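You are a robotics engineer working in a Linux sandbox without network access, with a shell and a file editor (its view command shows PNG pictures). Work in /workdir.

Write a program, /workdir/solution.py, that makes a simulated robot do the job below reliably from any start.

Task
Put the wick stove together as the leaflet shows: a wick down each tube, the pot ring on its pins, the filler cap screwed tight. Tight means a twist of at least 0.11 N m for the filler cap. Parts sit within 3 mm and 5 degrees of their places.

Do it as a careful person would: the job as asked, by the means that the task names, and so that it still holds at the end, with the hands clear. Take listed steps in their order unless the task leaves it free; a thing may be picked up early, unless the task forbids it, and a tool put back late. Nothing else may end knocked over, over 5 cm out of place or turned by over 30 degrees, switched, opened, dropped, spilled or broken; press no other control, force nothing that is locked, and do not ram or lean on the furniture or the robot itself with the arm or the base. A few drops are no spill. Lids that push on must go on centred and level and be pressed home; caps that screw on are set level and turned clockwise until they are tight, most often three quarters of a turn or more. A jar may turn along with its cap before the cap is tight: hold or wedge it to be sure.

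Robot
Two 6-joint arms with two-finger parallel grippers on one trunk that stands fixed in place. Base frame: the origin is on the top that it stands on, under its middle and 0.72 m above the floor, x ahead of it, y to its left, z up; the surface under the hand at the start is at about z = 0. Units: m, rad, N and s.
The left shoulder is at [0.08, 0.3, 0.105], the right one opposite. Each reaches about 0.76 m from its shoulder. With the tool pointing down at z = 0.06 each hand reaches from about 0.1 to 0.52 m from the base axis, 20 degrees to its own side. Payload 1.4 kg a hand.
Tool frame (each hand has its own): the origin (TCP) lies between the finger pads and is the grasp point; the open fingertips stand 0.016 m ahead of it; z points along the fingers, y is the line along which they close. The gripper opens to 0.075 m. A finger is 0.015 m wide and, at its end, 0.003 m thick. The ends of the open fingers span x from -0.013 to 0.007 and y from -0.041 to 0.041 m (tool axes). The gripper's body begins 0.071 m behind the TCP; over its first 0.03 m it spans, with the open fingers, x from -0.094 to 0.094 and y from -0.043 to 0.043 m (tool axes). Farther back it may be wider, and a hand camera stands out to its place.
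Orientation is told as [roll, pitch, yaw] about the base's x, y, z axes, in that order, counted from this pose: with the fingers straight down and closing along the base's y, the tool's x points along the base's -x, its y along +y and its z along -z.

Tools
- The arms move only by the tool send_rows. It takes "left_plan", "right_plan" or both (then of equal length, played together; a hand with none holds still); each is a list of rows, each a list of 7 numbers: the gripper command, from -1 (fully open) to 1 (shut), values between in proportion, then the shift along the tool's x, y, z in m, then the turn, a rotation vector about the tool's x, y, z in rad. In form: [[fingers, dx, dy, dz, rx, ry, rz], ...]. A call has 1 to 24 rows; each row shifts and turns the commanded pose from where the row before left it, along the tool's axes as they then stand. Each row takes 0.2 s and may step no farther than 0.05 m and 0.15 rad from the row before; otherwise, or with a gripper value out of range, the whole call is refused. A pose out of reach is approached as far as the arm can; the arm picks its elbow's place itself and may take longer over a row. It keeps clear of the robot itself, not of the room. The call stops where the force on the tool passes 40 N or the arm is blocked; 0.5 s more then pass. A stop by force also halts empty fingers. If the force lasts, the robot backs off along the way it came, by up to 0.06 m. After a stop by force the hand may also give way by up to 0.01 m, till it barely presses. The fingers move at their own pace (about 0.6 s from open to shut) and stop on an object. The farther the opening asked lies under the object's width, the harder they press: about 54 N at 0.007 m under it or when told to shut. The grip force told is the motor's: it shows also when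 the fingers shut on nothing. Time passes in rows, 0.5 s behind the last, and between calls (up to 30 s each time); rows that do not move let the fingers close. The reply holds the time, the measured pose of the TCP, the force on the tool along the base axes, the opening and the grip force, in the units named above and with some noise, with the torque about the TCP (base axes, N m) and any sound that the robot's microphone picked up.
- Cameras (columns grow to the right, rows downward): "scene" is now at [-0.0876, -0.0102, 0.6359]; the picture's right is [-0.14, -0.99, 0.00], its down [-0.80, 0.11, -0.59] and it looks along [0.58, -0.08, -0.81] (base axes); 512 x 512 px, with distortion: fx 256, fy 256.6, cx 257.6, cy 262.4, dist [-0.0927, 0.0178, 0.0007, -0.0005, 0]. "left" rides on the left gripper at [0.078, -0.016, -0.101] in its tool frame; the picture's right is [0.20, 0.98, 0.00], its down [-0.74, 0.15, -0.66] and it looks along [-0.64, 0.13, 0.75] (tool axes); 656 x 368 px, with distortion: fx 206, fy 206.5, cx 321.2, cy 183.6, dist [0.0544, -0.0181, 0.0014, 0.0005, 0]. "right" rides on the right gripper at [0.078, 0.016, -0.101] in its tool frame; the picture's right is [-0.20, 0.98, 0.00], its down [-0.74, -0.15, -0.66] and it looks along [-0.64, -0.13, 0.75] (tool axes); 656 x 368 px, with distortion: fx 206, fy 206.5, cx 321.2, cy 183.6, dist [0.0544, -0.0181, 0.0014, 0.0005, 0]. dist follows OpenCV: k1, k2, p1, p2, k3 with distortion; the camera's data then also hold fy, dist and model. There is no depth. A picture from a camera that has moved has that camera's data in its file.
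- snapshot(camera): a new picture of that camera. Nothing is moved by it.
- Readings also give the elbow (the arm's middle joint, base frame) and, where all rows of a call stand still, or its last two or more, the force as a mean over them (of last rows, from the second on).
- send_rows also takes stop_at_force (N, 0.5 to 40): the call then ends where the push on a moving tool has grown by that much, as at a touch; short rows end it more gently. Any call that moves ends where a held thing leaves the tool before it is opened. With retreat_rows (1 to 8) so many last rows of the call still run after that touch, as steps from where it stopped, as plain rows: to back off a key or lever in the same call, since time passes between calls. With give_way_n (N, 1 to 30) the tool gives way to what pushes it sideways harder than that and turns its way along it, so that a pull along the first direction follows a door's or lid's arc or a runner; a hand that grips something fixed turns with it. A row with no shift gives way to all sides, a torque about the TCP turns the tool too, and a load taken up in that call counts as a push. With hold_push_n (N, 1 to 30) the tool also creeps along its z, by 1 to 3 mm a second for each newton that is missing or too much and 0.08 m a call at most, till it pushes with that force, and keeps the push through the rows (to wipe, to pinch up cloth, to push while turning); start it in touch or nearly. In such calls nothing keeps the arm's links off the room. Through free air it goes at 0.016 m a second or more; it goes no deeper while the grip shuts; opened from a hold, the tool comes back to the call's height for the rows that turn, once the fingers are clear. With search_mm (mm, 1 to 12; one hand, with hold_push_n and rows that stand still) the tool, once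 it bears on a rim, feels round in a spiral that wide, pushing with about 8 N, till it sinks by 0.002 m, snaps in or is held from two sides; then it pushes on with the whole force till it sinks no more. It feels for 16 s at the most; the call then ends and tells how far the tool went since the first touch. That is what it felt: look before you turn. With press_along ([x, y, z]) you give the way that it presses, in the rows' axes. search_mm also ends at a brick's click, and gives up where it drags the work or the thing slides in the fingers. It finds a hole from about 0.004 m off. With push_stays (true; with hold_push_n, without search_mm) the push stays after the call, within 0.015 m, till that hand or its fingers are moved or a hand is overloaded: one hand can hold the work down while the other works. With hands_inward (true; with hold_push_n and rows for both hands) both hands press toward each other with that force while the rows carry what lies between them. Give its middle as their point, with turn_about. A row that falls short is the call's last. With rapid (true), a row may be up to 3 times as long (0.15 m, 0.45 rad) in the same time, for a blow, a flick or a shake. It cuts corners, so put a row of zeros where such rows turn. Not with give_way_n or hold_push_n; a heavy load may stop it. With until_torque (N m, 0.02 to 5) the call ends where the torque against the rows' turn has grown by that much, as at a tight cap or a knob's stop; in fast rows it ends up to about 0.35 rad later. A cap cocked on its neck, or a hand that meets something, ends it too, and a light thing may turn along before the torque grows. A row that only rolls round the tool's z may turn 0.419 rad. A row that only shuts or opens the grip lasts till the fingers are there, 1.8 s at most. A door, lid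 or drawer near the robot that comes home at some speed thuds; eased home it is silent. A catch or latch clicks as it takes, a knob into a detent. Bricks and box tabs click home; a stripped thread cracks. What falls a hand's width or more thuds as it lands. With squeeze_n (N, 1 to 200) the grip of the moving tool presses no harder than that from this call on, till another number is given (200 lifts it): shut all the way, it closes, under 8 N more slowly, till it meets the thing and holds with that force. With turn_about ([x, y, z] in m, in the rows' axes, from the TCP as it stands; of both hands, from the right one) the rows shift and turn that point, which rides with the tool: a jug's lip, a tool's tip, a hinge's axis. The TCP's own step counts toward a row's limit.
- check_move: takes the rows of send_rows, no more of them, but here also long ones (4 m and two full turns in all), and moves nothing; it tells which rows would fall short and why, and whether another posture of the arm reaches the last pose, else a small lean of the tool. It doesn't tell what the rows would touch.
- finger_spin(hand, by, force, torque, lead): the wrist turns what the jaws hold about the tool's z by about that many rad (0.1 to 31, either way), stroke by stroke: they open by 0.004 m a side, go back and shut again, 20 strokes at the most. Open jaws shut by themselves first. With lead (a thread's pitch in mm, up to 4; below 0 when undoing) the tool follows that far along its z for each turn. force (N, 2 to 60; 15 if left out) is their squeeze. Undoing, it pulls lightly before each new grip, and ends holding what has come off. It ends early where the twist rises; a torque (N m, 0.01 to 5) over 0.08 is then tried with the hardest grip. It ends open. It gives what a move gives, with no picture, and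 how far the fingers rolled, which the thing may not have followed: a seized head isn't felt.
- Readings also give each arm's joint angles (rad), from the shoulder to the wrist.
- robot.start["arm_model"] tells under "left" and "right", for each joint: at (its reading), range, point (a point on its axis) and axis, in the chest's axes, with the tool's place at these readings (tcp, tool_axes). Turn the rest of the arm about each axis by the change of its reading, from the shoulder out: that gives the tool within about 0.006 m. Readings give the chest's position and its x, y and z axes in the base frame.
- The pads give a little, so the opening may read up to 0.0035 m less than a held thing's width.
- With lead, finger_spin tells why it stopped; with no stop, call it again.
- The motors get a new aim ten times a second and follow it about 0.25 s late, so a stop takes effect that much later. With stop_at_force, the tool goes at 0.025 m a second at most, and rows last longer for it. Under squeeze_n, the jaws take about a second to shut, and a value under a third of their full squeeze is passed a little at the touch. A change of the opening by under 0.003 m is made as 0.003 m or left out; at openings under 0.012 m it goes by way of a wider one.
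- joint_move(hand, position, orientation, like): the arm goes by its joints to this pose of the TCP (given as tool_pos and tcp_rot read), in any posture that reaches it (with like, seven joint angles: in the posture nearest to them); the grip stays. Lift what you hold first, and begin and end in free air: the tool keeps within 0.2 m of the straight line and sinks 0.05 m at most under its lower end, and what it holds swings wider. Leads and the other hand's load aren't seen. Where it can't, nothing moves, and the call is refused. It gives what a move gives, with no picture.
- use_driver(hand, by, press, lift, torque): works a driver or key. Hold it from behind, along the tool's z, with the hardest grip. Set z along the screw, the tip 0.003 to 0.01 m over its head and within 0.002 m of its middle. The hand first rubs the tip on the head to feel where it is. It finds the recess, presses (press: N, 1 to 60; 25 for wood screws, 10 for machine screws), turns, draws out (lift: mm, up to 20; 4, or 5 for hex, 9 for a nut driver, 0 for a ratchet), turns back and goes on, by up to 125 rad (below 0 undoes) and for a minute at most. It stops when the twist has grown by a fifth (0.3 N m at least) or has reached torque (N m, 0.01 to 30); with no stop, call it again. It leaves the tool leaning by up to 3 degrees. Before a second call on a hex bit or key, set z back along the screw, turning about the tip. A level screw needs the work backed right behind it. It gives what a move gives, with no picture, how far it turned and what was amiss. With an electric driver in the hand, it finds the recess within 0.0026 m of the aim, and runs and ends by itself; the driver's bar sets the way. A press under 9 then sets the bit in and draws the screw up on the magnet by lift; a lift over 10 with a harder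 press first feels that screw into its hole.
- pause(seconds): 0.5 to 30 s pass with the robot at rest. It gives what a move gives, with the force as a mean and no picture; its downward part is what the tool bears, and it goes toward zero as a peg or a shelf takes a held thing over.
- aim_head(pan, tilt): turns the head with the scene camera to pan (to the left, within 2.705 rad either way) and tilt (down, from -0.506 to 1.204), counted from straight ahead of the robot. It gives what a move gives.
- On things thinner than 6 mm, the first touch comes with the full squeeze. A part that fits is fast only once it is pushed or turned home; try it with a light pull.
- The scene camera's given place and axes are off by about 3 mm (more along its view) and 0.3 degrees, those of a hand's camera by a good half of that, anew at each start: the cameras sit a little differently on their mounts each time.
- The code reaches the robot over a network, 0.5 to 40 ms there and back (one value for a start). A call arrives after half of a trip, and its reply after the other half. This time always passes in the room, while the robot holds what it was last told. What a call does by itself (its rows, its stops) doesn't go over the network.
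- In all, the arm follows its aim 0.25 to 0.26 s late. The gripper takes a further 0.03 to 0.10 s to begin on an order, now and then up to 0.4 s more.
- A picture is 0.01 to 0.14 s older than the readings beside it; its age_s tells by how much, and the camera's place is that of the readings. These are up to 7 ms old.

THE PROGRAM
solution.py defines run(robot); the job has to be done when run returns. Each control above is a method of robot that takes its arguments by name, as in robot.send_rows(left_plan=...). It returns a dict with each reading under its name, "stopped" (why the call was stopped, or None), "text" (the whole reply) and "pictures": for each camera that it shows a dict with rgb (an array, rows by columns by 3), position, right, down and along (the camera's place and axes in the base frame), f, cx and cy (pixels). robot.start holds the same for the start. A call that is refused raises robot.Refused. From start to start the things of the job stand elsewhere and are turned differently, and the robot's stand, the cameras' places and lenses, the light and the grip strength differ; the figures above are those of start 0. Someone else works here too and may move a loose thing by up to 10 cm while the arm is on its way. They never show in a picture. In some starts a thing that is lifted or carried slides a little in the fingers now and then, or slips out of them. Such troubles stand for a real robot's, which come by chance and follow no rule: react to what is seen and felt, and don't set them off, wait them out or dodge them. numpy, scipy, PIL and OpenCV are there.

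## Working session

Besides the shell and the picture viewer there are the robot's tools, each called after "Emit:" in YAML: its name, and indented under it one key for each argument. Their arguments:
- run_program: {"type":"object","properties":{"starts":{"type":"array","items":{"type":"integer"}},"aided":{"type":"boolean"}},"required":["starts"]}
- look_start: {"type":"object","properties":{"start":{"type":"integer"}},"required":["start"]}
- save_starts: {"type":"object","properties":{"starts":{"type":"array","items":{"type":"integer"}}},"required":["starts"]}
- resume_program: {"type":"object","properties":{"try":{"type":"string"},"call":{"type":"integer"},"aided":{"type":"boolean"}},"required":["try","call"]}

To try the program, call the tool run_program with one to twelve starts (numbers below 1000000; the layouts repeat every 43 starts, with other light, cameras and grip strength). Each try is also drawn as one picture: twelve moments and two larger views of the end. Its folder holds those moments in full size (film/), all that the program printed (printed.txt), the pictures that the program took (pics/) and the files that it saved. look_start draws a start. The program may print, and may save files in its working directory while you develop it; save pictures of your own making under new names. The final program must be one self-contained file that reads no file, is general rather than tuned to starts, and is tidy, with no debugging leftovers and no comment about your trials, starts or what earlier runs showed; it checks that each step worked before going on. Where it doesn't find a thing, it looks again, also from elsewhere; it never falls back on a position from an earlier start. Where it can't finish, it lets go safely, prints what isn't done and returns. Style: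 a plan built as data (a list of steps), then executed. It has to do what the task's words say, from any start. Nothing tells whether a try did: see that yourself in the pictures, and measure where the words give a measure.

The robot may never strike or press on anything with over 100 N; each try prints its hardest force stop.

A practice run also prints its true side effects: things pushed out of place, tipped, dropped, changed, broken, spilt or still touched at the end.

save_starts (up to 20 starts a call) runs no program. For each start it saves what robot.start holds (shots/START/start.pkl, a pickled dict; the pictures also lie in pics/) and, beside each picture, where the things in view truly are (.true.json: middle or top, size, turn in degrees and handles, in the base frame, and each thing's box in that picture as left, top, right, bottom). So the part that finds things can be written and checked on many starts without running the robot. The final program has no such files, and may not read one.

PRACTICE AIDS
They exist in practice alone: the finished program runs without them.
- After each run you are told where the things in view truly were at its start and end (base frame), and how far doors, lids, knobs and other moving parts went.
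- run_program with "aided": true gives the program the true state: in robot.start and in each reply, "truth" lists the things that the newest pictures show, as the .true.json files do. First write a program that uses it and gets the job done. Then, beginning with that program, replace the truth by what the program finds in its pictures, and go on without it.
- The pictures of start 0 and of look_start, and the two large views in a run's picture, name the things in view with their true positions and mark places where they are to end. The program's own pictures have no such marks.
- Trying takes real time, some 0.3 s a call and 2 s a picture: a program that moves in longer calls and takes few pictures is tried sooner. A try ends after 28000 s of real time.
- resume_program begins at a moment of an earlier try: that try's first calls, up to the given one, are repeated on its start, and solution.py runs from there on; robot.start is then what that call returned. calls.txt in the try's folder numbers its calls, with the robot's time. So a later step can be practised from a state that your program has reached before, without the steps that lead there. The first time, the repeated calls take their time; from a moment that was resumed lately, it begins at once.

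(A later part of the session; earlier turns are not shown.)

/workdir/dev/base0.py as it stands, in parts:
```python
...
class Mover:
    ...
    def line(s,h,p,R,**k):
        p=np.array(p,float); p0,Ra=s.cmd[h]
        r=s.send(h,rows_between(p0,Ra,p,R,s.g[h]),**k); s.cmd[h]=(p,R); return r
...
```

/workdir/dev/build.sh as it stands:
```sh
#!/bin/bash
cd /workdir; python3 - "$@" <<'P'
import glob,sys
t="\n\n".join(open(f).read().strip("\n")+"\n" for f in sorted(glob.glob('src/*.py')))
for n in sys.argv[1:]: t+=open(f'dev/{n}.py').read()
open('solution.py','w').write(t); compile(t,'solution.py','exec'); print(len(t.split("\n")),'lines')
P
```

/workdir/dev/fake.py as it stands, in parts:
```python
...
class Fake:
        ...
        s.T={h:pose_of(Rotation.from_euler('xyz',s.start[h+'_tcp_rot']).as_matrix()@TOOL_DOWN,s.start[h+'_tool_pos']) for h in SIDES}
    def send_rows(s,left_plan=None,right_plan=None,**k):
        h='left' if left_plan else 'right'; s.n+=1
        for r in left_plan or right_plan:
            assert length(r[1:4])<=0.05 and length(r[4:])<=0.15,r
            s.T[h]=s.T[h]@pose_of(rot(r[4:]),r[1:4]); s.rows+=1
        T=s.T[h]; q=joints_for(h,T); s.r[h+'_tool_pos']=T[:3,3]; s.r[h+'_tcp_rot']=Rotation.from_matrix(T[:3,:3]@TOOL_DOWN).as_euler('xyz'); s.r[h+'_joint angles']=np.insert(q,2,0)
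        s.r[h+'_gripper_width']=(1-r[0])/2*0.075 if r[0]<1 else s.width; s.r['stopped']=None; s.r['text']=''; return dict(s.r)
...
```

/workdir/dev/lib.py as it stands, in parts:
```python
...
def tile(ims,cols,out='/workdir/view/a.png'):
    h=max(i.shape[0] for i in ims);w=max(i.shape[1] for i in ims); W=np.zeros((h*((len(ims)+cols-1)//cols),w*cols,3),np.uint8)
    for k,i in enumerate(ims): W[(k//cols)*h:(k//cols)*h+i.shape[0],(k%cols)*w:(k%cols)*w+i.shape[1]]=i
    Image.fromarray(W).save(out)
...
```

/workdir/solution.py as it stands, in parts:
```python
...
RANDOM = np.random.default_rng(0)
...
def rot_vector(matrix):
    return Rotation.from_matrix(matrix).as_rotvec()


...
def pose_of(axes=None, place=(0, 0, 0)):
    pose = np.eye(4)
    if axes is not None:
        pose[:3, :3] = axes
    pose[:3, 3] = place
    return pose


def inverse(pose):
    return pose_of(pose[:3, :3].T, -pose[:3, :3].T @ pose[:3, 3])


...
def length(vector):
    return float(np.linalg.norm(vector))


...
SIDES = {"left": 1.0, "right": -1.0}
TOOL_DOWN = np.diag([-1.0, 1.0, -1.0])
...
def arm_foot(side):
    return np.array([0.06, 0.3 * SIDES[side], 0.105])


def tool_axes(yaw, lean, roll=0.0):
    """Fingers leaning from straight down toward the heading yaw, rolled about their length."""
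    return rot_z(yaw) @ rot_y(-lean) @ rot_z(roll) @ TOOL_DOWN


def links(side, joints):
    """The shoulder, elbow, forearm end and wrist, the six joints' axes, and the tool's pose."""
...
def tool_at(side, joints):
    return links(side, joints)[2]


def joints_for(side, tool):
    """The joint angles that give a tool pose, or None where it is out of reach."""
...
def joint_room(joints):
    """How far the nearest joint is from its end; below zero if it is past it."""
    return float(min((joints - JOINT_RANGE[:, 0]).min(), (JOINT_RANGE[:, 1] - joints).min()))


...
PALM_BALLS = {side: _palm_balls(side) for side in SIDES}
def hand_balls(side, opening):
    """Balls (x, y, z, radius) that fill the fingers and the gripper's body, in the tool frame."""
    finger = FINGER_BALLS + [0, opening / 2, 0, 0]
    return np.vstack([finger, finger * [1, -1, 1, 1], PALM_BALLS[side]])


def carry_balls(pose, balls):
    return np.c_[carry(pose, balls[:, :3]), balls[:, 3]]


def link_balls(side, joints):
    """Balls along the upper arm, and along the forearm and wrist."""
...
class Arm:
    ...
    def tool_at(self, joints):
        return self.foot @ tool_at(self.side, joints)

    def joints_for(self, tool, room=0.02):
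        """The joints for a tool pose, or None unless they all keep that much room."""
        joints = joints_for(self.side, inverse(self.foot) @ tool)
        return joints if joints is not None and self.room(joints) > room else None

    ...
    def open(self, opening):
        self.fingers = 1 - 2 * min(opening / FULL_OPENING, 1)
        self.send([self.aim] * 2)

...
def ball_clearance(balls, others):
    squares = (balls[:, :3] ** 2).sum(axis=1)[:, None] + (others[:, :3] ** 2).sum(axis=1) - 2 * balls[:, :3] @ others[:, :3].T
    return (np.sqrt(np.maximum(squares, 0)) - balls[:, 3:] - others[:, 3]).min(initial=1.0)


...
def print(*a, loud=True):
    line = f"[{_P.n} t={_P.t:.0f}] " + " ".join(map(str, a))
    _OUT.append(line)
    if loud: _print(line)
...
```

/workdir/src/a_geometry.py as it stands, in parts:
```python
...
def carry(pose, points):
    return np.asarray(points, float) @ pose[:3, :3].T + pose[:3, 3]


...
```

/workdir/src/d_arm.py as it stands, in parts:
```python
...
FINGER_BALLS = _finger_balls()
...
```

```bash
cd /workdir; grep -h -E "out of reach" runs/02[0-3]*/trace.txt | sed -E 's/ +/ /g; s/send_rows //; s/F=.*g=[0-9.]+//' | cut -c1-260 | head -40; grep -h -B2 -A1 "^\[498 \|^\[523 " runs/023_start36/trace.txt | sed -E 's/ +/ /g' | cut -c1-330 | head -20
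```

```text
[460 t=759] right rows=22 p=[ 0.3121 -0.0509 0.0953]  {'until_torque': 0.154} ['right hand out of reach, approached as far as the arm can: row 21 (row 21: the arm would meet the other arm; short by 0.001 m and 0.07 rad)', 'the right forearm leant on something,
[480 t=792] right rows=22 p=[ 0.3105 -0.0508 0.0976]  {'until_torque': 0.154} stopped in row 19 (right hand): the torque grew by the amount asked; the commanded pose is now the measured one ['right hand out of reach, approached as far as the arm can: row 19 (r
[490 t=809] right rows=22 p=[ 0.309 -0.0505 0.0971]  {'until_torque': 0.154} stopped in row 19 (right hand): the torque grew by the amount asked; the commanded pose is now the measured one ['right hand out of reach, approached as far as the arm can: row 19 (ro
[500 t=825] right rows=22 p=[ 0.309 -0.0506 0.0978]  {'until_torque': 0.154} stopped in row 18 (right hand): the torque grew by the amount asked; the commanded pose is now the measured one ['right hand out of reach, approached as far as the arm can: row 18 (ro
[510 t=840] right rows=22 p=[ 0.3079 -0.0504 0.097 ]  {'until_torque': 0.154} stopped in row 18 (right hand): the torque grew by the amount asked; the commanded pose is now the measured one ['right hand out of reach, approached as far as the arm can: row 18 (r
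[520 t=856] right rows=22 p=[ 0.3089 -0.0481 0.0945]  {'until_torque': 0.154} stopped in row 19 (right hand): the torque grew by the amount asked; the commanded pose is now the measured one ['right hand out of reach, approached as far as the arm can: row 19 (r
[530 t=872] right rows=22 p=[ 0.3073 -0.0494 0.0933]  {'until_torque': 0.154} stopped in row 19 (right hand): the torque grew by the amount asked; the commanded pose is now the measured one ['right hand out of reach, approached as far as the arm can: row 18 (r
[539 t=887] right rows=22 p=[ 0.3071 -0.0484 0.0942]  {'until_torque': 0.154} ['right hand out of reach, approached as far as the arm can: row 18 (row 18: the arm would meet the other arm; short by 0.001 m and 0.07 rad)']
[548 t=902] right rows=22 p=[ 0.3076 -0.0484 0.0936]  {'until_torque': 0.154} ['right hand out of reach, approached as far as the arm can: row 18 (row 18: the arm would meet the other arm; short by 0.001 m and 0.07 rad)']
[360 t=591] left rows=23 p=[0.218 0.2437 0.3587]  ["left hand out of reach, approached as far as the arm can: row 8 (row 8: the arm can't take that pose from this posture; short by 0.008 m and 0.035 rad)"]
[424 t=722] right rows=5 p=[ 0.1291 -0.1964 0.0441]  ["right hand out of reach, approached as far as the arm can: row 2 (row 2: the arm would meet the robot's body; short by 0.01 m and 0.0 rad)"]
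[441 t=730] right rows=24 p=[ 0.0146 -0.1814 0.0799]  ["right hand out of reach, approached as far as the arm can: row 24 (row 24: the arm would meet the robot's body; short by 0.011 m and 0.087 rad)"]
[504 t=858] left rows=24 p=[ 0.2518 -0.0826 0.242 ]  ['left hand out of reach, approached as far as the arm can: row 19 (row 19: the arm would meet the other arm; short by 0.004 m and 0.0 rad)']
[301 t=501] left rows=5 p=[ 0.1757 -0.251 0.051 ]  ['left hand out of reach, approached as far as the arm can: row 4 (row 4: the arm would meet the other arm; short by 0.005 m and 0.0 rad)']
[498 t=822] left rows=24 p=[ 0.2385 -0.1061 0.2054]  ['left hand out of reach, approached as far as the arm can: row 5 (row 5: the arm would meet the other arm; short by 0.023 m and 0.07 rad)']
[523 t=844] left rows=24 p=[ 0.2077 -0.1062 0.1633]  ['left hand out of reach, approached as far as the arm can: row 3 (row 3: the arm would meet the other arm; short by 0.02 m and 0.07 rad)']
[309 t=633] left rows=5 p=[0.3029 0.3225 0.1365]  ['left hand out of reach, approached as far as the arm can: row 4 (row 4: joint 4 at its end (1 is at the shoulder); short by 0.003 m and 0.0 rad)']
[497 t=820] > start_thread right filler cap filler cap
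[497 t=820] > park left
[498 t=822] send_rows left rows=24 p=[ 0.2385 -0.1061 0.2054] F=[-1.7, 2.0, -2.4] T=[-0.05, -0.02, 0.01] w=0.0182 g=0.0 ['left hand out of reach, approached as far as the arm can: row 5 (row 5: the arm would meet the other arm; short by 0.023 m and 0.07 rad)']
[498 t=822] < park cpu 0.3s
[498 t=822] < start_thread cpu 0.3s
[498 t=822] < fit_part cpu 5.2s
[498 t=822] setback: the left arm fell short
[498 t=822] > recover 
[499 t=822] see scene stove: True 0.72/82 0.73/82 moved 0.2mm 0.0deg
--
[522 t=843] > start_thread right filler cap filler cap
[522 t=843] > park left
[523 t=844] send_rows left rows=24 p=[ 0.2077 -0.1062 0.1633] F=[0.6, -1.3, 1.7] T=[0.01, 0.0, 0.01] w=0.0182 g=0.0 ['left hand out of reach, approached as far as the arm can: row 3 (row 3: the arm would meet the other arm; short by 0.02 m and 0.07 rad)']
[523 t=844] < park cpu 0.4s
[523 t=844] < start_thread cpu 0.4s
[523 t=844] < fit_part cpu 6.0s
[523 t=844] setback: the left arm fell short
[523 t=844] > recover 
[524 t=844] see scene stove: True 0.72/66 0.74/66 moved 0.2mm 0.0deg
```

View /workdir/runs/023_start34/film/11_998s.png

```text
The path /workdir/runs/023_start34/film/11_998s.png does not exist. Please provide a valid path.
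```

```bash
cd /workdir; ls runs/023_start34/film; sed -n '441,442p' runs/023_start34/calls.txt | cut -c1-200
```

```text
00_0s.png
01_41s.png
02_97s.png
03_138s.png
04_208s.png
05_263s.png
06_372s.png
07_472s.png
08_653s.png
09_812s.png
10_859s.png
11_968s.png
441 730.3 s send_rows
442 730.3 s snapshot
```

```bash
cd /workdir; cat > dev/probe.py <<'E'

import pickle
def run(robot):
    np.set_printoptions(precision=3, suppress=True)
    start = {h: pose_of(Rotation.from_euler("xyz", robot.start[h + "_tcp_rot"]).as_matrix() @ TOOL_DOWN, robot.start[h + "_tool_pos"]) for h in SIDES}
    q0 = {h: joints_for(h, start[h]) for h in SIDES}
    def balls(h, q):
        return np.vstack([carry_balls(tool_at(h, q), hand_balls(h, 0.04)[::3]), carry_balls(tool_at(h, q), PALM_BALLS[h]), *link_balls(h, q)])
    def sample(h, lo, hi):
        while True:
            p = RANDOM.uniform(lo, hi) * [1, SIDES[h], 1]; d = p - arm_foot(h)
            q = joints_for(h, pose_of(tool_axes(np.arctan2(d[1], d[0]) + RANDOM.uniform(-1.2, 1.2), RANDOM.uniform(-0.5, 1.2), RANDOM.uniform(-1.9, 1.9)), p))
            if q is not None and joint_room(q) > 0.05 and length((links(h, q)[0][3] - arm_foot(h))[:2]) > 0.06: return q
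    def rows(h, qs):
        out, T = [], start[h]
        for q in qs:
            N = tool_at(h, q); s = inverse(T) @ N; out.append([0.0] + [float(v) for v in (*s[:3, 3], *rot_vector(s[:3, :3]))]); T = N
        return out
    log = []
    def ask(kind, paths):
        try: text = robot.check_move(**{h + "_plan": rows(h, qs) for h, qs in paths.items()})["text"]
        except robot.Refused as e: text = "REFUSED " + str(e)
        log.append((kind, paths, text))
        if len(log) % 150 < 2: print(kind, text[:600])
    while len(log) < 900:
        q = {h: sample(h, [0.12, -0.2, 0.03], [0.45, 0.2, 0.35]) for h in SIDES}
        at = lambda s: {h: q0[h] + s * (q[h] - q0[h]) for h in SIDES}
        ss = np.linspace(0, 1, 21); cs = np.array([ball_clearance(*[balls(h, at(s)[h]) for h in SIDES]) for s in ss])
        if cs.min() > -0.01: continue
        a, b = ss[np.argmax(cs < 0.1) - 1], ss[np.argmax(cs < -0.01)]
        ss = np.r_[np.linspace(0, a, 6)[1:], np.linspace(a, b, 20)[1:]]
        ask("arms", {h: [at(s)[h] for s in ss] for h in SIDES})
    while len(log) < 1700:
        h = "right" if len(log) % 2 else "left"
        q = sample(h, [-0.1, -0.05, 0.01], [0.2, 0.45, 0.3])
        ask("body", {h: [q0[h] + s * (q - q0[h]) for s in np.r_[np.linspace(0, 0.5, 5)[1:], np.linspace(0.5, 1, 21)[1:]]]})
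    pickle.dump(log, open("probe.pkl", "wb"))
E
cp solution.py /tmp/sol023.py; dev/build.sh probe
```

```text
1977 lines
```

Emit:
run_program:
  starts: [3]
  aided: true

```text
start 3: the program ran to its end; ended at 105 s after 1700 calls; force stops 0; side effects: none; picture: runs/024_start3/film.png
truly, at the start (base frame, m): waxed wick middle [0.3, 0.195, 0.044], turned -90.0 degrees; waxed wick middle [0.34, 0.195, 0.044], turned -90.0 degrees; waxed wick middle [0.38, 0.195, 0.044], turned -90.0 degrees; waxed wick middle [0.3, 0.155, 0.044], turned -90.0 degrees; waxed wick middle [0.34, 0.155, 0.044], turned -90.0 degrees; waxed wick middle [0.38, 0.155, 0.044], turned -90.0 degrees; inner sleeve middle [0.522, 0.166, 0.053], turned -168.0 degrees; outer sleeve middle [0.203, 0.351, 0.055], turned 36.0 degrees; wind shield middle [0.452, 0.345, 0.043], turned -105.0 degrees; flame spreader middle [0.204, -0.363, 0.028], turned 59.0 degrees; pot ring middle [0.42, -0.336, 0.039], turned -90.0 degrees; filler cap middle [0.295, -0.246, 0.024], turned -96.0 degrees; wick stove leaflet middle [0.628, -0.29, 0.133], turned -90.0 degrees; stove tank middle [0.315, -0.041, 0.111], turned -90.0 degrees; wick board middle [0.36, -0.03, 0.022], turned -90.0 degrees
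truly, at the end (base frame, m): waxed wick middle [0.3, 0.195, 0.044], turned -90.0 degrees; waxed wick middle [0.34, 0.195, 0.044], turned -90.0 degrees; waxed wick middle [0.38, 0.195, 0.044], turned -90.0 degrees; waxed wick middle [0.3, 0.155, 0.044], turned -90.0 degrees; waxed wick middle [0.34, 0.155, 0.044], turned -90.0 degrees; waxed wick middle [0.38, 0.155, 0.044], turned -90.0 degrees; inner sleeve middle [0.522, 0.166, 0.053], turned -168.0 degrees; outer sleeve middle [0.203, 0.351, 0.055], turned 36.0 degrees; wind shield middle [0.452, 0.345, 0.043], turned -105.0 degrees; flame spreader middle [0.204, -0.363, 0.028], turned 59.0 degrees; pot ring middle [0.42, -0.336, 0.039], turned -90.0 degrees; filler cap middle [0.295, -0.246, 0.024], turned -96.0 degrees; wick stove leaflet middle [0.628, -0.29, 0.133], turned -90.0 degrees; stove tank middle [0.315, -0.041, 0.111], turned -90.0 degrees; wick board middle [0.36, -0.03, 0.022], turned -90.0 degrees
r arm; short by 0.007 m and 0.035 rad; another posture of the arm reaches the last pose)
arms left hand would fall short: row 21 (row 21: the arm would meet the other arm; short by 0.006 m and 0.035 rad; another posture of the arm reaches the last pose)
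right hand would fall short: row 20, 21 (row 20: the arm would meet the other arm; short by 0.009 m and 0.035 rad; another posture of the arm reaches the last pose)
arms every row is in reach
arms left hand would fall short: row 22 (row 22: the arm would meet the other arm; short by 0.004 m and 0.0 rad; another posture of the arm reaches the last pose)
arms every row is in reach
arms left hand would fall short: row 22 (row 22: the arm would meet the other arm; short by 0.005 m and 0.017 rad; another posture of the arm reaches the last pose)
body left hand would fall short: row 9, 10, 11, 12, 13, 14, 15, 16, 17, 18, 19, 20, 21, 22, 23, 24 (row 9: the arm would meet the robot's body; short by 0.01 m and 0.052 rad; another posture of the arm reaches the last pose)
body every row is in reach
body left hand would fall short: row 14, 15, 16, 17, 18, 19, 20, 21, 22, 23, 24 (row 14: the arm would meet the robot's body; short by 0.003 m and 0.017 rad; no clear posture reaches the last pose from here)
body every row is in reach
body every row is in reach
body right hand would fall short: row 21, 22, 23, 24 (row 21: the arm would meet the robot's body; short by 0.004 m and 0.035 rad; no clear posture reaches the last pose from here; it does with the tool turned by [0.052, 0.244, 0.07] rad about the base axes)
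body every row is in reach
body every row is in reach
body left hand would fall short: row 15, 16, 17, 18, 19, 20, 21, 22, 23, 24 (row 15: the arm would meet the robot's body; short by 0.016 m and 0.087 rad; no clear posture reaches the last pose from here; it does with the tool turned by [-0.349, -0.384, -0.052] rad about the base axes)
body right hand would fall short: row 6, 7, 8, 9, 10, 11, 12, 13, 14, 15, 16, 17, 18, 19, 20, 21, 22, 23, 24 (row 6: the arm would meet the robot's body; short by 0.008 m and 0.035 rad; no clear posture reaches the last pose from here; it does with the tool turned by [0.0, -0.262, -0.052] rad about the base axes)
body left hand would fall short: row 18, 19, 20, 21, 22, 23, 24 (row 18: the arm would meet the robot's body; short by 0.003 m and 0.017 rad; no clear posture reaches the last pose from here; it does with the tool turned by [-0.244, 0.0, -0.454] rad about the base axes)
```

```bash
cd /workdir/dev; ls ../runs/024_start3; cat lib.py; cat > probe_an.py <<'E'
from lib import *
import re, collections
log=pickle.load(open('/workdir/runs/024_start3/probe.pkl','rb'))
print(collections.Counter((k,tuple(sorted(set(re.findall(r'\(row \d+: ([^;]*);',t))))) for k,p,t in log).most_common(20))
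def groups(h,q):
    T=tool_at(h,q); up,fore=link_balls(h,q); hb=carry_balls(T,hand_balls(h,0.0375)); nf=2*len(FINGER_BALLS)
    return dict(fing=hb[:nf],palm=hb[nf:nf+20],motor=hb[nf+20:nf+24],cam=hb[nf+24:],upper=up,fore=fore[:-1],wrist=fore[-1:])
res=collections.defaultdict(list)
for k,p,t in log:
    if k!='arms': continue
    m=re.findall(r'\(row (\d+): ([^;]*);',t)
    if not m: continue
    r,why=min((int(a),b) for a,b in m)
    if 'other arm' not in why or r<6: continue
    g={h:groups(h,(p[h][r-1]+p[h][r-2])/2) for h in SIDES}
    c,a,b=min((ball_clearance(g['left'][a],g['right'][b]),a,b) for a in g['left'] for b in g['right'])
    res[tuple(sorted((a,b)))].append(c*1000)
for k,v in sorted(res.items(),key=lambda kv:-len(kv[1])): print(k,len(v),np.percentile(v,[0,25,50,75,95,100]).round(0))
E
python3 probe_an.py
```

```text
calls.txt
film
film.png
pics
printed.txt
probe.pkl
solution.py
import glob,sys,pickle,json,time
for f in sorted(glob.glob('/workdir/src/*.py')): exec(compile(open(f).read(),f,'exec'))
from PIL import Image
np.set_printoptions(precision=4,suppress=True,linewidth=220)
def draw(rgb,uv,scale=2,crop=None,col=(255,0,255),im=None):
    x0,y0,x1,y1=crop or (0,0,rgb.shape[1],rgb.shape[0])
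    if im is None: im=cv2.resize(np.ascontiguousarray(rgb[y0:y1,x0:x1]),None,fx=scale,fy=scale,interpolation=cv2.INTER_CUBIC)
    for p in uv:
        u=(np.asarray(p)-[x0,y0]+0.5)*scale-0.5
        if np.abs(u).max()<1e4: cv2.circle(im,(int(round(u[0])),int(round(u[1]))),1,col,-1)
    return im
def label(im,t): cv2.putText(im,str(t),(3,14),0,0.5,(255,255,0),1); return im
def tile(ims,cols,out='/workdir/view/a.png'):
    h=max(i.shape[0] for i in ims);w=max(i.shape[1] for i in ims); W=np.zeros((h*((len(ims)+cols-1)//cols),w*cols,3),np.uint8)
    for k,i in enumerate(ims): W[(k//cols)*h:(k//cols)*h+i.shape[0],(k%cols)*w:(k%cols)*w+i.shape[1]]=i
    Image.fromarray(W).save(out)
def mm(d): return f"{(d[:3]*1000).round(1)} {(d[3:]/DEG).round(2)}"
def around(uv,size,shape):
    c=(np.nanmin(uv,0)+np.nanmax(uv,0))/2; x=int(np.clip(c[0]-size/2,0,shape[1]-size)); y=int(np.clip(c[1]-size/2,0,shape[0]-size)); return (x,y,x+size,y+size)
[(('arms', ()), 456), (('arms', ('the arm would meet the other arm',)), 444), (('body', ()), 431), (('body', ("the arm would meet the robot's body",)), 369)]
('palm', 'wrist') 96 [-5.  5. 10. 19. 30. 34.]
('wrist', 'wrist') 92 [-12.   0.   5.  10.  15.  17.]
('fing', 'palm') 64 [-23. -11.  -3.   5.  16.  26.]
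('fing', 'wrist') 38 [-20.   7.  15.  23.  29.  31.]
('motor', 'wrist') 22 [-5.  2.  6.  9. 17. 20.]
('fore', 'wrist') 21 [ 5. 12. 16. 17. 18. 19.]
('cam', 'wrist') 19 [-16. -10.  -7.  -5.   5.  11.]
('palm', 'palm') 18 [-18.  -9.  -6.  -3.   8.  13.]
('fore', 'palm') 18 [ 6. 15. 16. 22. 26. 31.]
('fing', 'fing') 12 [-21. -15. -10.  -6.   8.  11.]
('motor', 'palm') 11 [-10.   8.   9.  17.  23.  24.]
('cam', 'fing') 9 [-14. -11.  -5.  -2.  19.  25.]
('fing', 'motor') 8 [-22.  -3.   9.  13.  24.  29.]
('cam', 'motor') 7 [-25. -16. -11.  -8.  -7.  -7.]
('cam', 'palm') 4 [-25.  -8.  -1.   2.   2.   2.]
('cam', 'fore') 2 [-2. -1. -1. -1. -0. -0.]
('cam', 'cam') 1 [-10. -10. -10. -10. -10. -10.]
('upper', 'wrist') 1 [15. 15. 15. 15. 15. 15.]
('fing', 'fore') 1 [30. 30. 30. 30. 30. 30.]
```

```bash
cd /workdir/dev; cat > probe_b.py <<'E'
from lib import *
import re, collections
log=pickle.load(open('/workdir/runs/024_start3/probe.pkl','rb'))
B,OK=[],[]
for k,p,t in log:
    if k!='body': continue
    h=list(p)[0]; m=re.findall(r'\(row (\d+): ([^;]*);',t); r=int(m[0][0]) if m else 25
    OK+=[(h,q) for q in p[h][3:r-1]]
    if m and r>=6: B.append((h,(p[h][r-1]+p[h][r-2])/2))
def pts(h,q):
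    T=tool_at(h,q); L=links(h,q)[0]; m=np.array([1,SIDES[h],1])
    return np.vstack([T[:3,3],carry(T,[[-0.044,0,-0.08]]),L[3],L[2]])*m
PB=np.array([pts(*b) for b in B]); PO=np.array([pts(*b) for b in OK])
import matplotlib
E
python3 -c "import matplotlib" 2>&1; sed -i '$d' probe_b.py; cat >> probe_b.py <<'E'
if __name__=='__main__':
    ims=[]
    for a,b in ((0,1),(1,2)):
      for i,name in enumerate(('tcp','palm','wrist')):
        im=np.full((520,520,3),255,np.uint8); f=lambda p:(int((p[a]+0.2)*700),int(519-(p[b]+0.15)*700))
        for v in np.arange(-0.2,0.6,0.1):
            cv2.line(im,(int((v+0.2)*700),0),(int((v+0.2)*700),519),(0,0,0) if abs(v)<1e-6 else (210,210,210)); cv2.line(im,(0,int(519-(v+0.15)*700)),(519,int(519-(v+0.15)*700)),(0,0,0) if abs(v)<1e-6 else (210,210,210))
        for p in PO[:,i]: cv2.circle(im,f(p),1,(120,200,120),-1)
        for p in PB[:,i]: cv2.circle(im,f(p),2,(255,0,0),-1)
        cv2.putText(im,f"{name} {'xyz'[a]}{'xyz'[b]}",(5,15),0,0.6,(0,0,0)); ims.append(im)
    tile(ims,3)
E
python3 probe_b.py
```

```text
Traceback (most recent call last):
  File "<string>", line 1, in <module>
    import matplotlib
ModuleNotFoundError: No module named 'matplotlib'
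```

View /workdir/view/a.png

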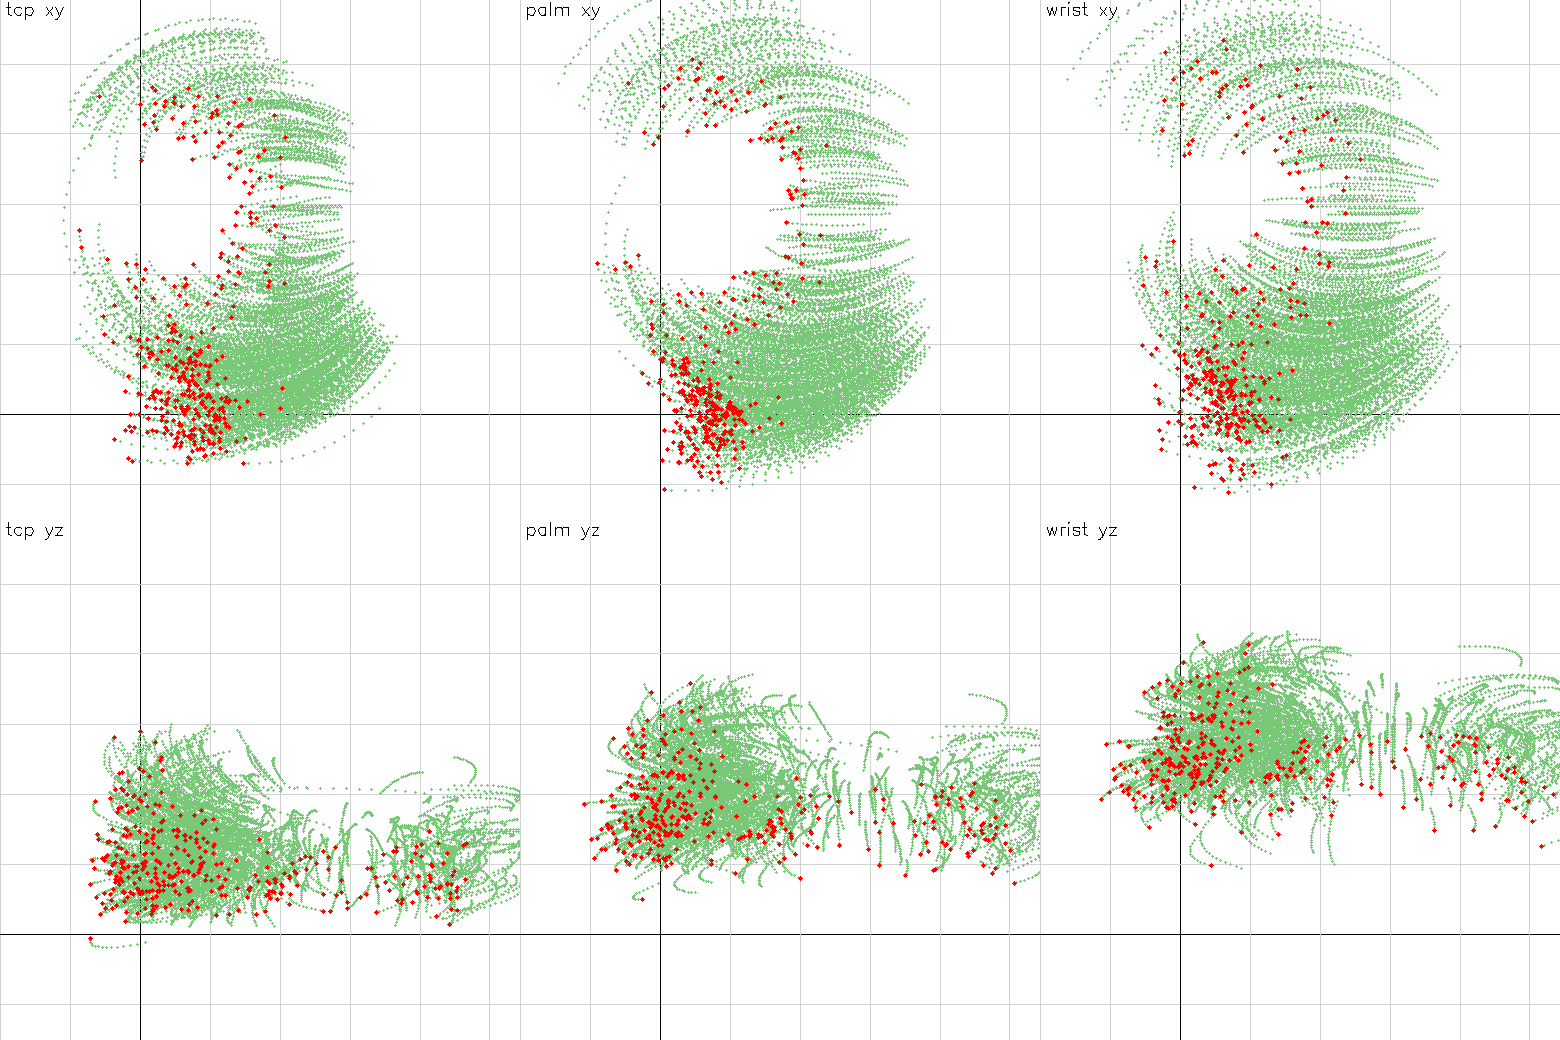

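```bash
cd /workdir/dev; cat > probe_c.py <<'E'
from probe_b import *
def hb(h,q):
    T=tool_at(h,q); return carry_balls(T,hand_balls(h,0.0375))*[1,SIDES[h],1,1], link_balls(h,q)[1]*[1,SIDES[h],1,1]
def seg(b,p,z0,z1): 
    d=np.c_[b[:,0]-p[0],b[:,1]-p[1],np.maximum(np.maximum(z0-b[:,2],b[:,2]-z1),0)]; return (np.linalg.norm(d,axis=1)-b[:,3]).min()
own=[b for b,p in zip(B,PB) if p[1,1]>0.11]; mast=[b for b,p in zip(B,PB) if p[1,1]<=0.11]
pc=lambda v:(np.percentile(v,[0,10,50,90,97,100])*1000).round(0)
for z1 in (0.06,0.08,0.1,0.12,0.14): print('own',z1,pc([seg(hb(*b)[0],(0.06,0.3),-0.1,z1) for b in own]))
print('upper',pc([ball_clearance(hb(*b)[0],link_balls(*b)[0]*[1,SIDES[b[0]],1,1]) for b in own]))
for x0 in (-0.1,-0.06,-0.03,0,0.03): print('mast',x0,pc([seg(np.vstack(hb(*b)),(x0,0),-0.1,0.7) for b in mast]))
E
python3 probe_c.py
```

```text
own 0.06 [ 57.  72.  95. 115. 124. 171.]
own 0.08 [ 57.  67.  87. 107. 119. 162.]
own 0.1 [ 52.  58.  76.  97. 117. 156.]
own 0.12 [ 40.  49.  70.  96. 117. 152.]
own 0.14 [ 28.  41.  62.  94. 116. 143.]
upper [-12.  -9.   3.  31.  50.  88.]
mast -0.1 [  9.  55.  96. 134. 145. 157.]
mast -0.06 [-27.  20.  59.  96. 107. 117.]
mast -0.03 [-35.  -3.  33.  68.  80.  88.]
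mast 0 [-37. -15.   7.  42.  53.  66.]
mast 0.03 [-39. -23.  -5.  17.  28.  61.]
```

```bash
cd /workdir/dev; cat > probe_d.py <<'E'
from probe_b import *
from scipy.optimize import least_squares
A=[]
for k,p,t in log:
    m=re.findall(r'\(row (\d+): ([^;]*);',t)
    if k=='arms' and m:
        r=min(int(a) for a,b in m)
        if r>=6: A.append({h:(p[h][r-1]+p[h][r-2])/2 for h in SIDES})
def frames(h,q):
    L,ax,T=links(h,q); W=pose_of(np.c_[SIDES[h]*ax[4],ax[3],np.cross(SIDES[h]*ax[4],ax[3])],L[3]); return T,W,L
def pre(items):
    F=[frames(h,q) for h,q in items]; return np.array([f[0] for f in F]),np.array([f[1] for f in F]),np.array([f[2] for f in F])
s=np.linspace(0,1,7)
def model(P,x):
    T,W,L=P; at=lambda M,p:M[:,:3,:3]@np.array(p)+M[:,:3,3]
    caps=[(at(T,[x[0],0,x[1]]),at(T,[x[2],0,x[3]]),x[4]),(at(T,[x[5],-x[6],x[7]]),at(T,[x[5],x[6],x[7]]),x[8]),(at(W,[x[9],0,x[10]]),at(W,[x[11],0,x[12]]),x[13]),(L[:,1],L[:,2],x[14])]
    return np.concatenate([np.concatenate([a[:,None]+s[None,:,None]*(b-a)[:,None],np.full((len(a),7,1),r)],2) for a,b,r in caps],1)
PL,PR=pre([('left',a['left']) for a in A]),pre([('right',a['right']) for a in A])
def res(x):
    a,b=model(PL,x),model(PR,x); return (np.linalg.norm(a[:,:,None,:3]-b[:,None,:,:3],axis=3)-a[:,:,None,3]-b[:,None,:,3]).min(axis=(1,2))
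x0=np.array([-0.044,-0.16,-0.01,-0.01,0.035,-0.044,0.02,-0.08,0.05,0.0,0.07,0.05,0,0.045,0.04])
f=least_squares(res,x0,loss='soft_l1',f_scale=0.004); print(f.x.round(3),np.percentile(res(f.x)*1000,[0,5,25,50,75,95,100]).round(0))
own=[b for b,p in zip(B,PB) if p[1,1]>0.11]; mast=[b for b,p in zip(B,PB) if p[1,1]<=0.11]
for name,S,y0 in (('own',own,[0.06,0.3,0.1,0.07]),('mast',mast,[-0.03,0,0.7,0.05])):
    b=model(pre(S),f.x)[:,:21]; b[:,:,1]*=np.array([SIDES[h] for h,q in S])[:,None]
    r=lambda y:(np.sqrt((b[...,0]-y[0])**2+(b[...,1]-y[1])**2+np.maximum(b[...,2]-y[2],0)**2)-b[...,3]-y[3]).min(axis=1)
    g=least_squares(r,y0,loss='soft_l1',f_scale=0.004); print(name,g.x.round(3),np.percentile(r(g.x)*1000,[0,5,25,50,75,95,100]).round(0))
E
python3 probe_d.py
```

```text
[-0.059 -0.18   0.024 -0.022  0.028 -0.087  0.064 -0.061  0.005  0.029  0.136  0.07  -0.006  0.032  0.052] [-33. -14.  -4.   0.   5.  20.  76.]
own [ 0.032  0.304 -0.104  0.207] [-61. -35. -10.   0.  16.  39. 112.]
mast [ 0.062  0.01   0.678 -0.005] [-24. -20. -10.   0.  16.  33.  66.]
```

```bash
cd /workdir/dev; cat > probe_e.py <<'E'
from probe_b import *
own=[b for b,p in zip(B,PB) if p[1,1]>0.11]
okown=[b for b,p in zip(OK,PO) if p[1,1]>0.11 and length(p[1,:2]-[0.06,0.3])<0.2][::3]
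def hb(h,q,op): return carry_balls(tool_at(h,q),hand_balls(h,op))*[1,SIDES[h],1,1]
def segd(b,z1): return np.linalg.norm(np.c_[b[:,0]-0.06,b[:,1]-0.3,np.maximum(b[:,2]-z1,0)],axis=1)-b[:,3]
nf=2*len(FINGER_BALLS); G=dict(fing=slice(0,nf),palm=slice(nf,nf+20),motor=slice(nf+20,nf+24),cam=slice(nf+24,None))
rows=[]
for h,q in own:
    d=segd(hb(h,q,0.075),0.105); rows.append([d[s].min() for s in G.values()]+list(q[1:4])+[links(h,q)[0][3][2]])
rows=np.array(rows); o=np.argsort(-rows[:,:4].min(1))
print(np.c_[(rows[o,:4]*1000).round(0),rows[o,4:].round(2)][::3])
E
python3 probe_e.py
```

```text
[[179.   176.   171.   155.    -0.86   2.56   0.48   0.26]
 [108.   145.   184.   148.     0.04   2.19   1.3    0.2 ]
 [ 94.   119.   150.   175.    -0.3    2.34   1.23   0.23]
 [ 99.   127.   159.    92.     0.01   2.27   1.41   0.19]
 [110.   129.   160.    90.    -0.16   2.28   1.29   0.22]
 [ 88.   111.   132.   171.    -0.44   2.42   1.2    0.23]
 [ 86.   117.   158.   143.    -0.17   2.29   1.29   0.22]
 [ 85.    97.   135.   114.    -0.5    2.44   1.12   0.23]
 [108.   118.   149.    82.    -0.26   2.51   0.88   0.18]
 [ 82.   107.   134.   163.    -0.39   2.4    1.24   0.23]
 [102.   120.   155.    80.    -0.12   2.28   1.43   0.21]
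 [100.   114.   146.    77.    -0.37   2.32   1.34   0.24]
 [ 76.    95.   131.   140.    -0.44   2.44   1.16   0.22]
 [ 74.    78.   109.   104.    -0.74   2.5    1.45   0.24]
 [116.   141.   171.    73.     0.03   2.33   1.1    0.17]
 [128.   132.   161.    72.    -0.26   2.33   1.18   0.22]
 [ 93.    99.   133.    71.    -0.54   2.41   1.21   0.24]
 [107.    99.    95.    71.    -1.03   2.8    0.66   0.2 ]
 [145.   141.   168.    70.    -0.55   2.31   1.13   0.27]
 [ 69.    94.   133.   111.    -0.5    2.38   1.29   0.25]
 [131.   134.   165.    68.    -0.43   2.32   1.14   0.25]
 [ 68.    88.   114.   140.    -0.93   2.47   1.2    0.26]
 [ 67.    86.   115.   137.    -0.8    2.5    1.15   0.25]
 [ 80.    93.   127.    67.    -0.81   2.35   1.42   0.28]
 [128.   131.   164.    66.    -0.26   2.33   1.18   0.22]
 [ 66.    95.   130.   151.    -0.61   2.37   1.33   0.26]
 [ 65.   100.   138.   124.    -0.65   2.3    1.4    0.28]
 [ 64.    90.   120.   148.    -0.58   2.42   1.3    0.24]
 [115.   119.   153.    62.    -0.72   2.34   1.17   0.28]
 [ 70.    78.   116.    60.    -0.64   2.51   1.12   0.23]
 [133.   133.   159.    60.    -0.32   2.49   0.85   0.19]
 [153.   148.   171.    60.    -0.51   2.45   0.82   0.24]
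 [163.   151.   168.    58.    -0.44   2.46   0.81   0.22]
 [ 65.    73.   110.    57.    -0.58   2.55   1.1    0.21]
 [144.   141.   168.    56.    -0.68   2.38   0.97   0.27]
 [141.   134.   156.    56.    -0.45   2.46   0.92   0.22]
 [ 54.   108.   141.   168.     0.01   2.31   1.42   0.18]
 [136.   129.   150.    54.    -0.9    2.45   0.97   0.27]
 [ 53.   105.   144.   142.    -0.02   2.3    1.43   0.19]
 [ 52.   110.   145.   147.     0.02   2.28   1.45   0.19]
 [ 43.   103.   138.   161.     0.17   2.34   1.37   0.15]]
```

```bash
cd /workdir; t() { awk -v a=$2 -v b=$3 '{n=substr($1,2)+0; if(n>=a && n<=b) print}' runs/$1/trace.txt | grep -vE "board|see .* stove|^\S+ \S+ <" | sed -E 's/ +/ /g; s/send_rows //' | cut -c1-170; }; grep -nE "filler cap" runs/023_start1/trace.txt | grep -E "candidate|move filler|setback" | cut -c1-150 | head -24; n=$(grep -m1 "set_down filler" runs/023_start1/trace.txt | sed -E 's/^\[([0-9]+).*/\1/'); t 023_start1 $((n-10)) $((n+24))
```

```text
45:[24 t=56]       candidate filler cap: ev 30 wit 1 at [ 0.147 -0.143  0.01 ] tilt 177 looks 5
53:[26 t=89]       candidate filler cap: ev 29 wit 1 at [ 0.147 -0.143  0.01 ] tilt 177 looks 6
61:[28 t=104]       candidate filler cap: ev 29 wit 1 at [ 0.147 -0.143  0.01 ] tilt 177 looks 7
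68:[30 t=118]       candidate filler cap: ev 30 wit 1 at [ 0.147 -0.143  0.01 ] tilt 177 looks 8
75:[32 t=126]       candidate filler cap: ev 28 wit 1 at [ 0.147 -0.143  0.01 ] tilt 177 looks 9
82:[34 t=144]       candidate filler cap: ev 64 wit 2 at [ 0.147 -0.143  0.01 ] tilt 177 looks 10
1165:[460 t=918]       candidate filler cap: ev 0 wit 0 at [ 0.147 -0.144  0.01 ] tilt 177 looks 0
1169:[462 t=924]       candidate filler cap: ev 39 wit 1 at [ 0.147 -0.144  0.01 ] tilt 177 looks 1
1173:[464 t=933]       candidate filler cap: ev 69 wit 2 at [ 0.147 -0.143  0.01 ] tilt 178 looks 2
1179:[465 t=941]   move filler cap right cost 8.9 lean -140 grip (0, 0, 0.007) from [ 0.147 -0.143  0.01 ] tilt 178
1217:[483 t=970]       candidate filler cap: ev 0 wit 0 at [ 0.27  -0.193  0.039] tilt 89 looks 0
1222:[486 t=978]       candidate filler cap: ev 19 wit 1 at [ 0.261 -0.199  0.03 ] tilt 91 looks 1
1226:[488 t=985]       candidate filler cap: ev 44 wit 2 at [ 0.261 -0.198  0.029] tilt 92 looks 2
1231:[489 t=992]   move filler cap right cost 3.1 lean 50 grip (0, 0, 0.011) from [ 0.261 -0.198  0.029] tilt 92
1332:[534 t=1045] setback: the filler cap doesn't go into its seat
1424:[571 t=1077] setback: the filler cap doesn't go into its seat
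1515:[607 t=1107] setback: the filler cap doesn't go into its seat
1605:[642 t=1135] setback: the filler cap doesn't go into its seat
1696:[678 t=1165] setback: the filler cap doesn't go into its seat
1787:[714 t=1195] setback: the filler cap doesn't go into its seat
1878:[750 t=1225] setback: the filler cap doesn't go into its seat
[0 t=0] > survey 
[1 t=2] left rows=5 p=[0.3975 0.2959 0.1735] F=[0.8, 0.0, 1.2] T=[0.02, 0.03, 0.01] w=0.075 g=0.1 
[2 t=3] right rows=5 p=[ 0.3988 -0.2969 0.1794] F=[-0.2, -0.4, -1.0] T=[0.06, -0.02, 0.03] w=0.075 g=0.1 
[4 t=10] left rows=13 p=[0.212 0.0917 0.3341] F=[0.7, 0.4, -0.3] T=[0.01, -0.02, -0.02] w=0.075 g=0.1 
[6 t=15] left rows=22 p=[0.4145 0.1506 0.3057] F=[-1.1, -0.2, -0.6] T=[0.0, -0.01, 0.02] w=0.075 g=0.0 
[8 t=21] left rows=24 p=[0.3079 0.0083 0.2639] F=[2.1, -2.1, 1.7] T=[0.02, 0.08, -0.09] w=0.075 g=0.0 
[9 t=23] left rows=8 p=[ 0.2971 -0.0412 0.2898] F=[0.1, 1.2, -0.2] T=[0.0, -0.02, -0.05] w=0.075 g=0.0 
[11 t=28] left rows=21 p=[0.2747 0.1655 0.2854] F=[1.4, -1.4, 0.9] T=[-0.01, 0.0, 0.02] w=0.075 g=0.1 
[12 t=28] > park left
[13 t=32] left rows=15 p=[0.3499 0.2966 0.219 ] F=[-1.0, -1.0, -1.1] T=[0.05, -0.01, -0.02] w=0.075 g=0.1 
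[14 t=37] right rows=20 p=[ 0.249 -0.0377 0.3176] F=[0.2, 0.1, -0.6] T=[0.01, -0.01, 0.0] w=0.075 g=0.0 
[16 t=42] right rows=17 p=[0.1939 0.1353 0.3113] F=[-0.2, 0.1, 0.6] T=[-0.06, 0.03, 0.02] w=0.075 g=0.0 
[18 t=44] right rows=9 p=[0.3104 0.0012 0.2553] F=[2.0, 4.8, 4.0] T=[-0.01, 0.01, -0.09] w=0.075 g=0.1 
[20 t=50] right rows=22 p=[ 0.3743 -0.0301 0.2607] F=[1.0, -0.2, 0.8] T=[0.01, -0.01, -0.04] w=0.075 g=0.1 
[21 t=50] > park right
[22 t=56] right rows=24 p=[ 0.3529 -0.2976 0.2194] F=[-1.6, 0.0, -1.4] T=[0.0, -0.03, 0.0] w=0.075 g=0.1 
[23 t=56] right rows=2 p=[ 0.3526 -0.2998 0.2199] F=[-0.2, 0.8, -0.9] T=[0.03, -0.02, 0.03] w=0.075 g=0.1 
[24 t=56] > find 
[24 t=56] candidate inner sleeve: ev 24 wit 1 at [ 0.541 -0.05 0.041] tilt 92 looks 5
[24 t=56] candidate wind shield: ev 77 wit 2 at [0.404 0.411 0.043] tilt 1 looks 5
[24 t=56] candidate outer sleeve: ev 1 wit 0 at [ 0.373 -0.239 0.062] tilt 92 looks 5
[24 t=56] candidate pot ring: ev 111 wit 1 at [ 0.422 -0.245 0.038] tilt 0 looks 5
[24 t=56] candidate filler cap: ev 30 wit 1 at [ 0.147 -0.143 0.01 ] tilt 177 looks 5
```

```bash
cd /workdir; t() { awk -v a=$2 -v b=$3 '{n=substr($1,2)+0; if(n>=a && n<=b) print}' runs/$1/trace.txt | grep -vE "board|see .* stove|^\S+ \S+ <" | sed -E 's/ +/ /g; s/send_rows //' | cut -c1-170; }; t 023_start1 489 520; cd dev; RAW=1 C=4 O=360 S=80 python3 ov.py 023_start1 "filler cap" 492 494 499 502 503 508 509 512
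```

```text
[489 t=992] left rows=17 p=[ 0.3417 -0.0049 0.2755] F=[-3.0, 0.7, -0.5] T=[0.0, -0.04, -0.01] w=0.0183 g=0.2 
[489 t=992] move filler cap right cost 3.1 lean 50 grip (0, 0, 0.011) from [ 0.261 -0.198 0.029] tilt 92
[489 t=992] > take filler cap 
[490 t=993] right rows=2 p=[ 0.2814 -0.1304 0.176 ] F=[1.1, -1.1, 0.2] T=[-0.02, 0.02, 0.01] w=0.0456 g=0.0 
[491 t=998] right rows=24 p=[ 0.2422 -0.2 0.085 ] F=[-0.2, -0.6, -1.4] T=[0.11, 0.07, -0.02] w=0.0456 g=0.1 
[492 t=1000] right rows=6 p=[ 0.2418 -0.1943 0.0837] F=[-0.6, 0.3, 1.5] T=[0.0, 0.05, -0.01] w=0.0456 g=0.0 
[493 t=1000] see right filler cap: True 0.78/35 0.81/36 moved 0.9mm 1.5deg | err [-0.1 1.3 -0. ] tilt 93/89 z [0.009, 0.051]
[494 t=1001] right rows=4 p=[ 0.2422 -0.1903 0.0639] F=[0.1, 0.2, 0.2] T=[-0.05, 0.02, 0.02] w=0.0456 g=0.1 
[495 t=1001] see right filler cap: True 0.72/40 0.76/32 moved 0.8mm 0.7deg | err [-0.2 1.3 0.7] tilt 93/89 z [0.009, 0.051]
[496 t=1003] right rows=5 p=[ 0.2416 -0.1909 0.0355] F=[0.3, 0.0, -0.1] T=[0.02, 0.02, -0.03] w=0.0456 g=0.0 
[497 t=1005] right rows=4 p=[ 0.2414 -0.1925 0.035 ] F=[0.7, -0.4, 1.6] T=[0.02, -0.01, 0.0] w=0.03 g=26.1 {'squeeze_n': 30} 
[498 t=1007] right rows=6 p=[ 0.2418 -0.1924 0.0801] F=[-0.5, 0.2, 0.0] T=[0.04, 0.01, 0.0] w=0.03 g=26.1 
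[499 t=1007] see right filler cap: True 0.84/30 0.88/30 moved 1.2mm 0.9deg | err [-0.7 1.3 -0. ] tilt 92/89 z [0.054, 0.096]
[499 t=1007] > set_down filler cap filler cap 
[500 t=1013] right rows=24 p=[ 0.3124 -0.0545 0.1321] F=[-2.3, -0.1, -0.2] T=[-0.05, 0.0, -0.07] w=0.03 g=25.9 
[500 t=1013] > post_watch filler cap filler cap 
[501 t=1020] left rows=24 p=[ 0.219 -0.0448 0.178 ] F=[0.0, 0.9, -0.5] T=[-0.01, 0.04, 0.02] w=0.0183 g=0.2 
[502 t=1021] left rows=3 p=[ 0.2198 -0.0469 0.1728] F=[0.8, 3.2, -1.7] T=[-0.05, 0.02, 0.01] w=0.0183 g=0.0 
[503 t=1021] see right filler cap: True 0.75/30 0.79/31 moved 0.3mm 0.1deg | err [-0.3 2.7 0.6] tilt 2/180 z [0.107, 0.124]
[504 t=1021] see left filler cap: True 0.69/16 moved 1.6mm 0.4deg | err [-0.1 1.3 1. ] tilt 2/180 z [0.107, 0.124]
[505 t=1023] right rows=5 p=[ 0.3121 -0.0512 0.1145] F=[3.0, 0.8, 0.3] T=[-0.08, 0.02, -0.02] w=0.03 g=26.1 
[506 t=1023] see right filler cap: True 0.75/31 0.74/32 moved 0.1mm 0.2deg | err [-0.5 1.5 1.3] tilt 0/178 z [0.089, 0.107]
[507 t=1023] see left filler cap: True 0.84/16 moved 0.4mm 0.1deg | err [-0.4 1.3 1.5] tilt 0/178 z [0.089, 0.107]
[508 t=1024] right rows=3 p=[ 0.3134 -0.0518 0.1098] F=[0.1, 0.1, 0.3] T=[-0.03, -0.04, 0.0] w=0.03 g=25.6 
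[509 t=1024] see right filler cap: True 0.74/32 0.76/32 moved 0.1mm 0.2deg | err [0.5 1.2 0.9] tilt 0/178 z [0.084, 0.103]
[510 t=1024] see left filler cap: True 0.87/16 moved 0.1mm 0.0deg | err [0.5 1.1 1. ] tilt 0/178 z [0.084, 0.103]
[510 t=1024] off_seat filler cap: side 0.5 up 13.5 tilt 0.2
[511 t=1026] right rows=4 p=[ 0.3135 -0.0503 0.1082] F=[0.5, 0.5, 3.5] T=[-0.11, 0.02, -0.02] w=0.03 g=26.0 
[511 t=1026] off_seat filler cap: side 1.8 up 12.0 tilt 0.7
[512 t=1027] right rows=4 p=[ 0.3129 -0.0496 0.1081] F=[-0.5, -0.8, 5.3] T=[-0.1, 0.07, 0.0] w=0.03 g=26.6 
[512 t=1027] off_seat filler cap: side 2.7 up 12.0 tilt 1.4
[512 t=1027] off_seat filler cap: side 2.7 up 12.0 tilt 1.4
[513 t=1028] right rows=3 p=[ 0.3101 -0.0514 0.1108] F=[-0.4, -0.8, -1.1] T=[0.05, 0.0, 0.05] w=0.03 g=25.8 
[514 t=1028] see right filler cap: True 0.75/33 0.78/29 moved 1.6mm 0.4deg | err [-0.1 -0.3 1.2] tilt 1/177 z [0.085, 0.104]
[515 t=1028] see left filler cap: True 0.88/15 moved 1.4mm 0.5deg | err [-0. 1.1 1.2] tilt 1/177 z [0.085, 0.104]
[515 t=1028] off_seat filler cap: side 2.2 up 14.7 tilt 1.3
[516 t=1030] right rows=3 p=[ 0.3157 -0.0521 0.1119] F=[0.7, -1.2, 0.2] T=[-0.01, 0.01, -0.02] w=0.03 g=26.1 
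[517 t=1031] right rows=3 p=[ 0.3125 -0.0512 0.1088] F=[1.3, 0.2, 0.5] T=[0.02, -0.01, 0.0] w=0.03 g=25.7 
[518 t=1032] right rows=3 p=[ 0.3122 -0.0504 0.1087] F=[1.7, -1.2, -0.2] T=[0.01, 0.02, 0.03] w=0.03 g=25.9 
[519 t=1033] right rows=3 p=[ 0.312 -0.0502 0.1094] F=[0.5, -0.6, -0.7] T=[0.02, 0.03, 0.03] w=0.03 g=25.9 
[520 t=1033] see right filler cap: True 0.70/31 0.74/29 moved 0.1mm 0.1deg | err [0.4 1.3 1.2] tilt 1/179 z [0.084, 0.102]
none at 492
none at 494
none at 502
none at 508
none at 512
```

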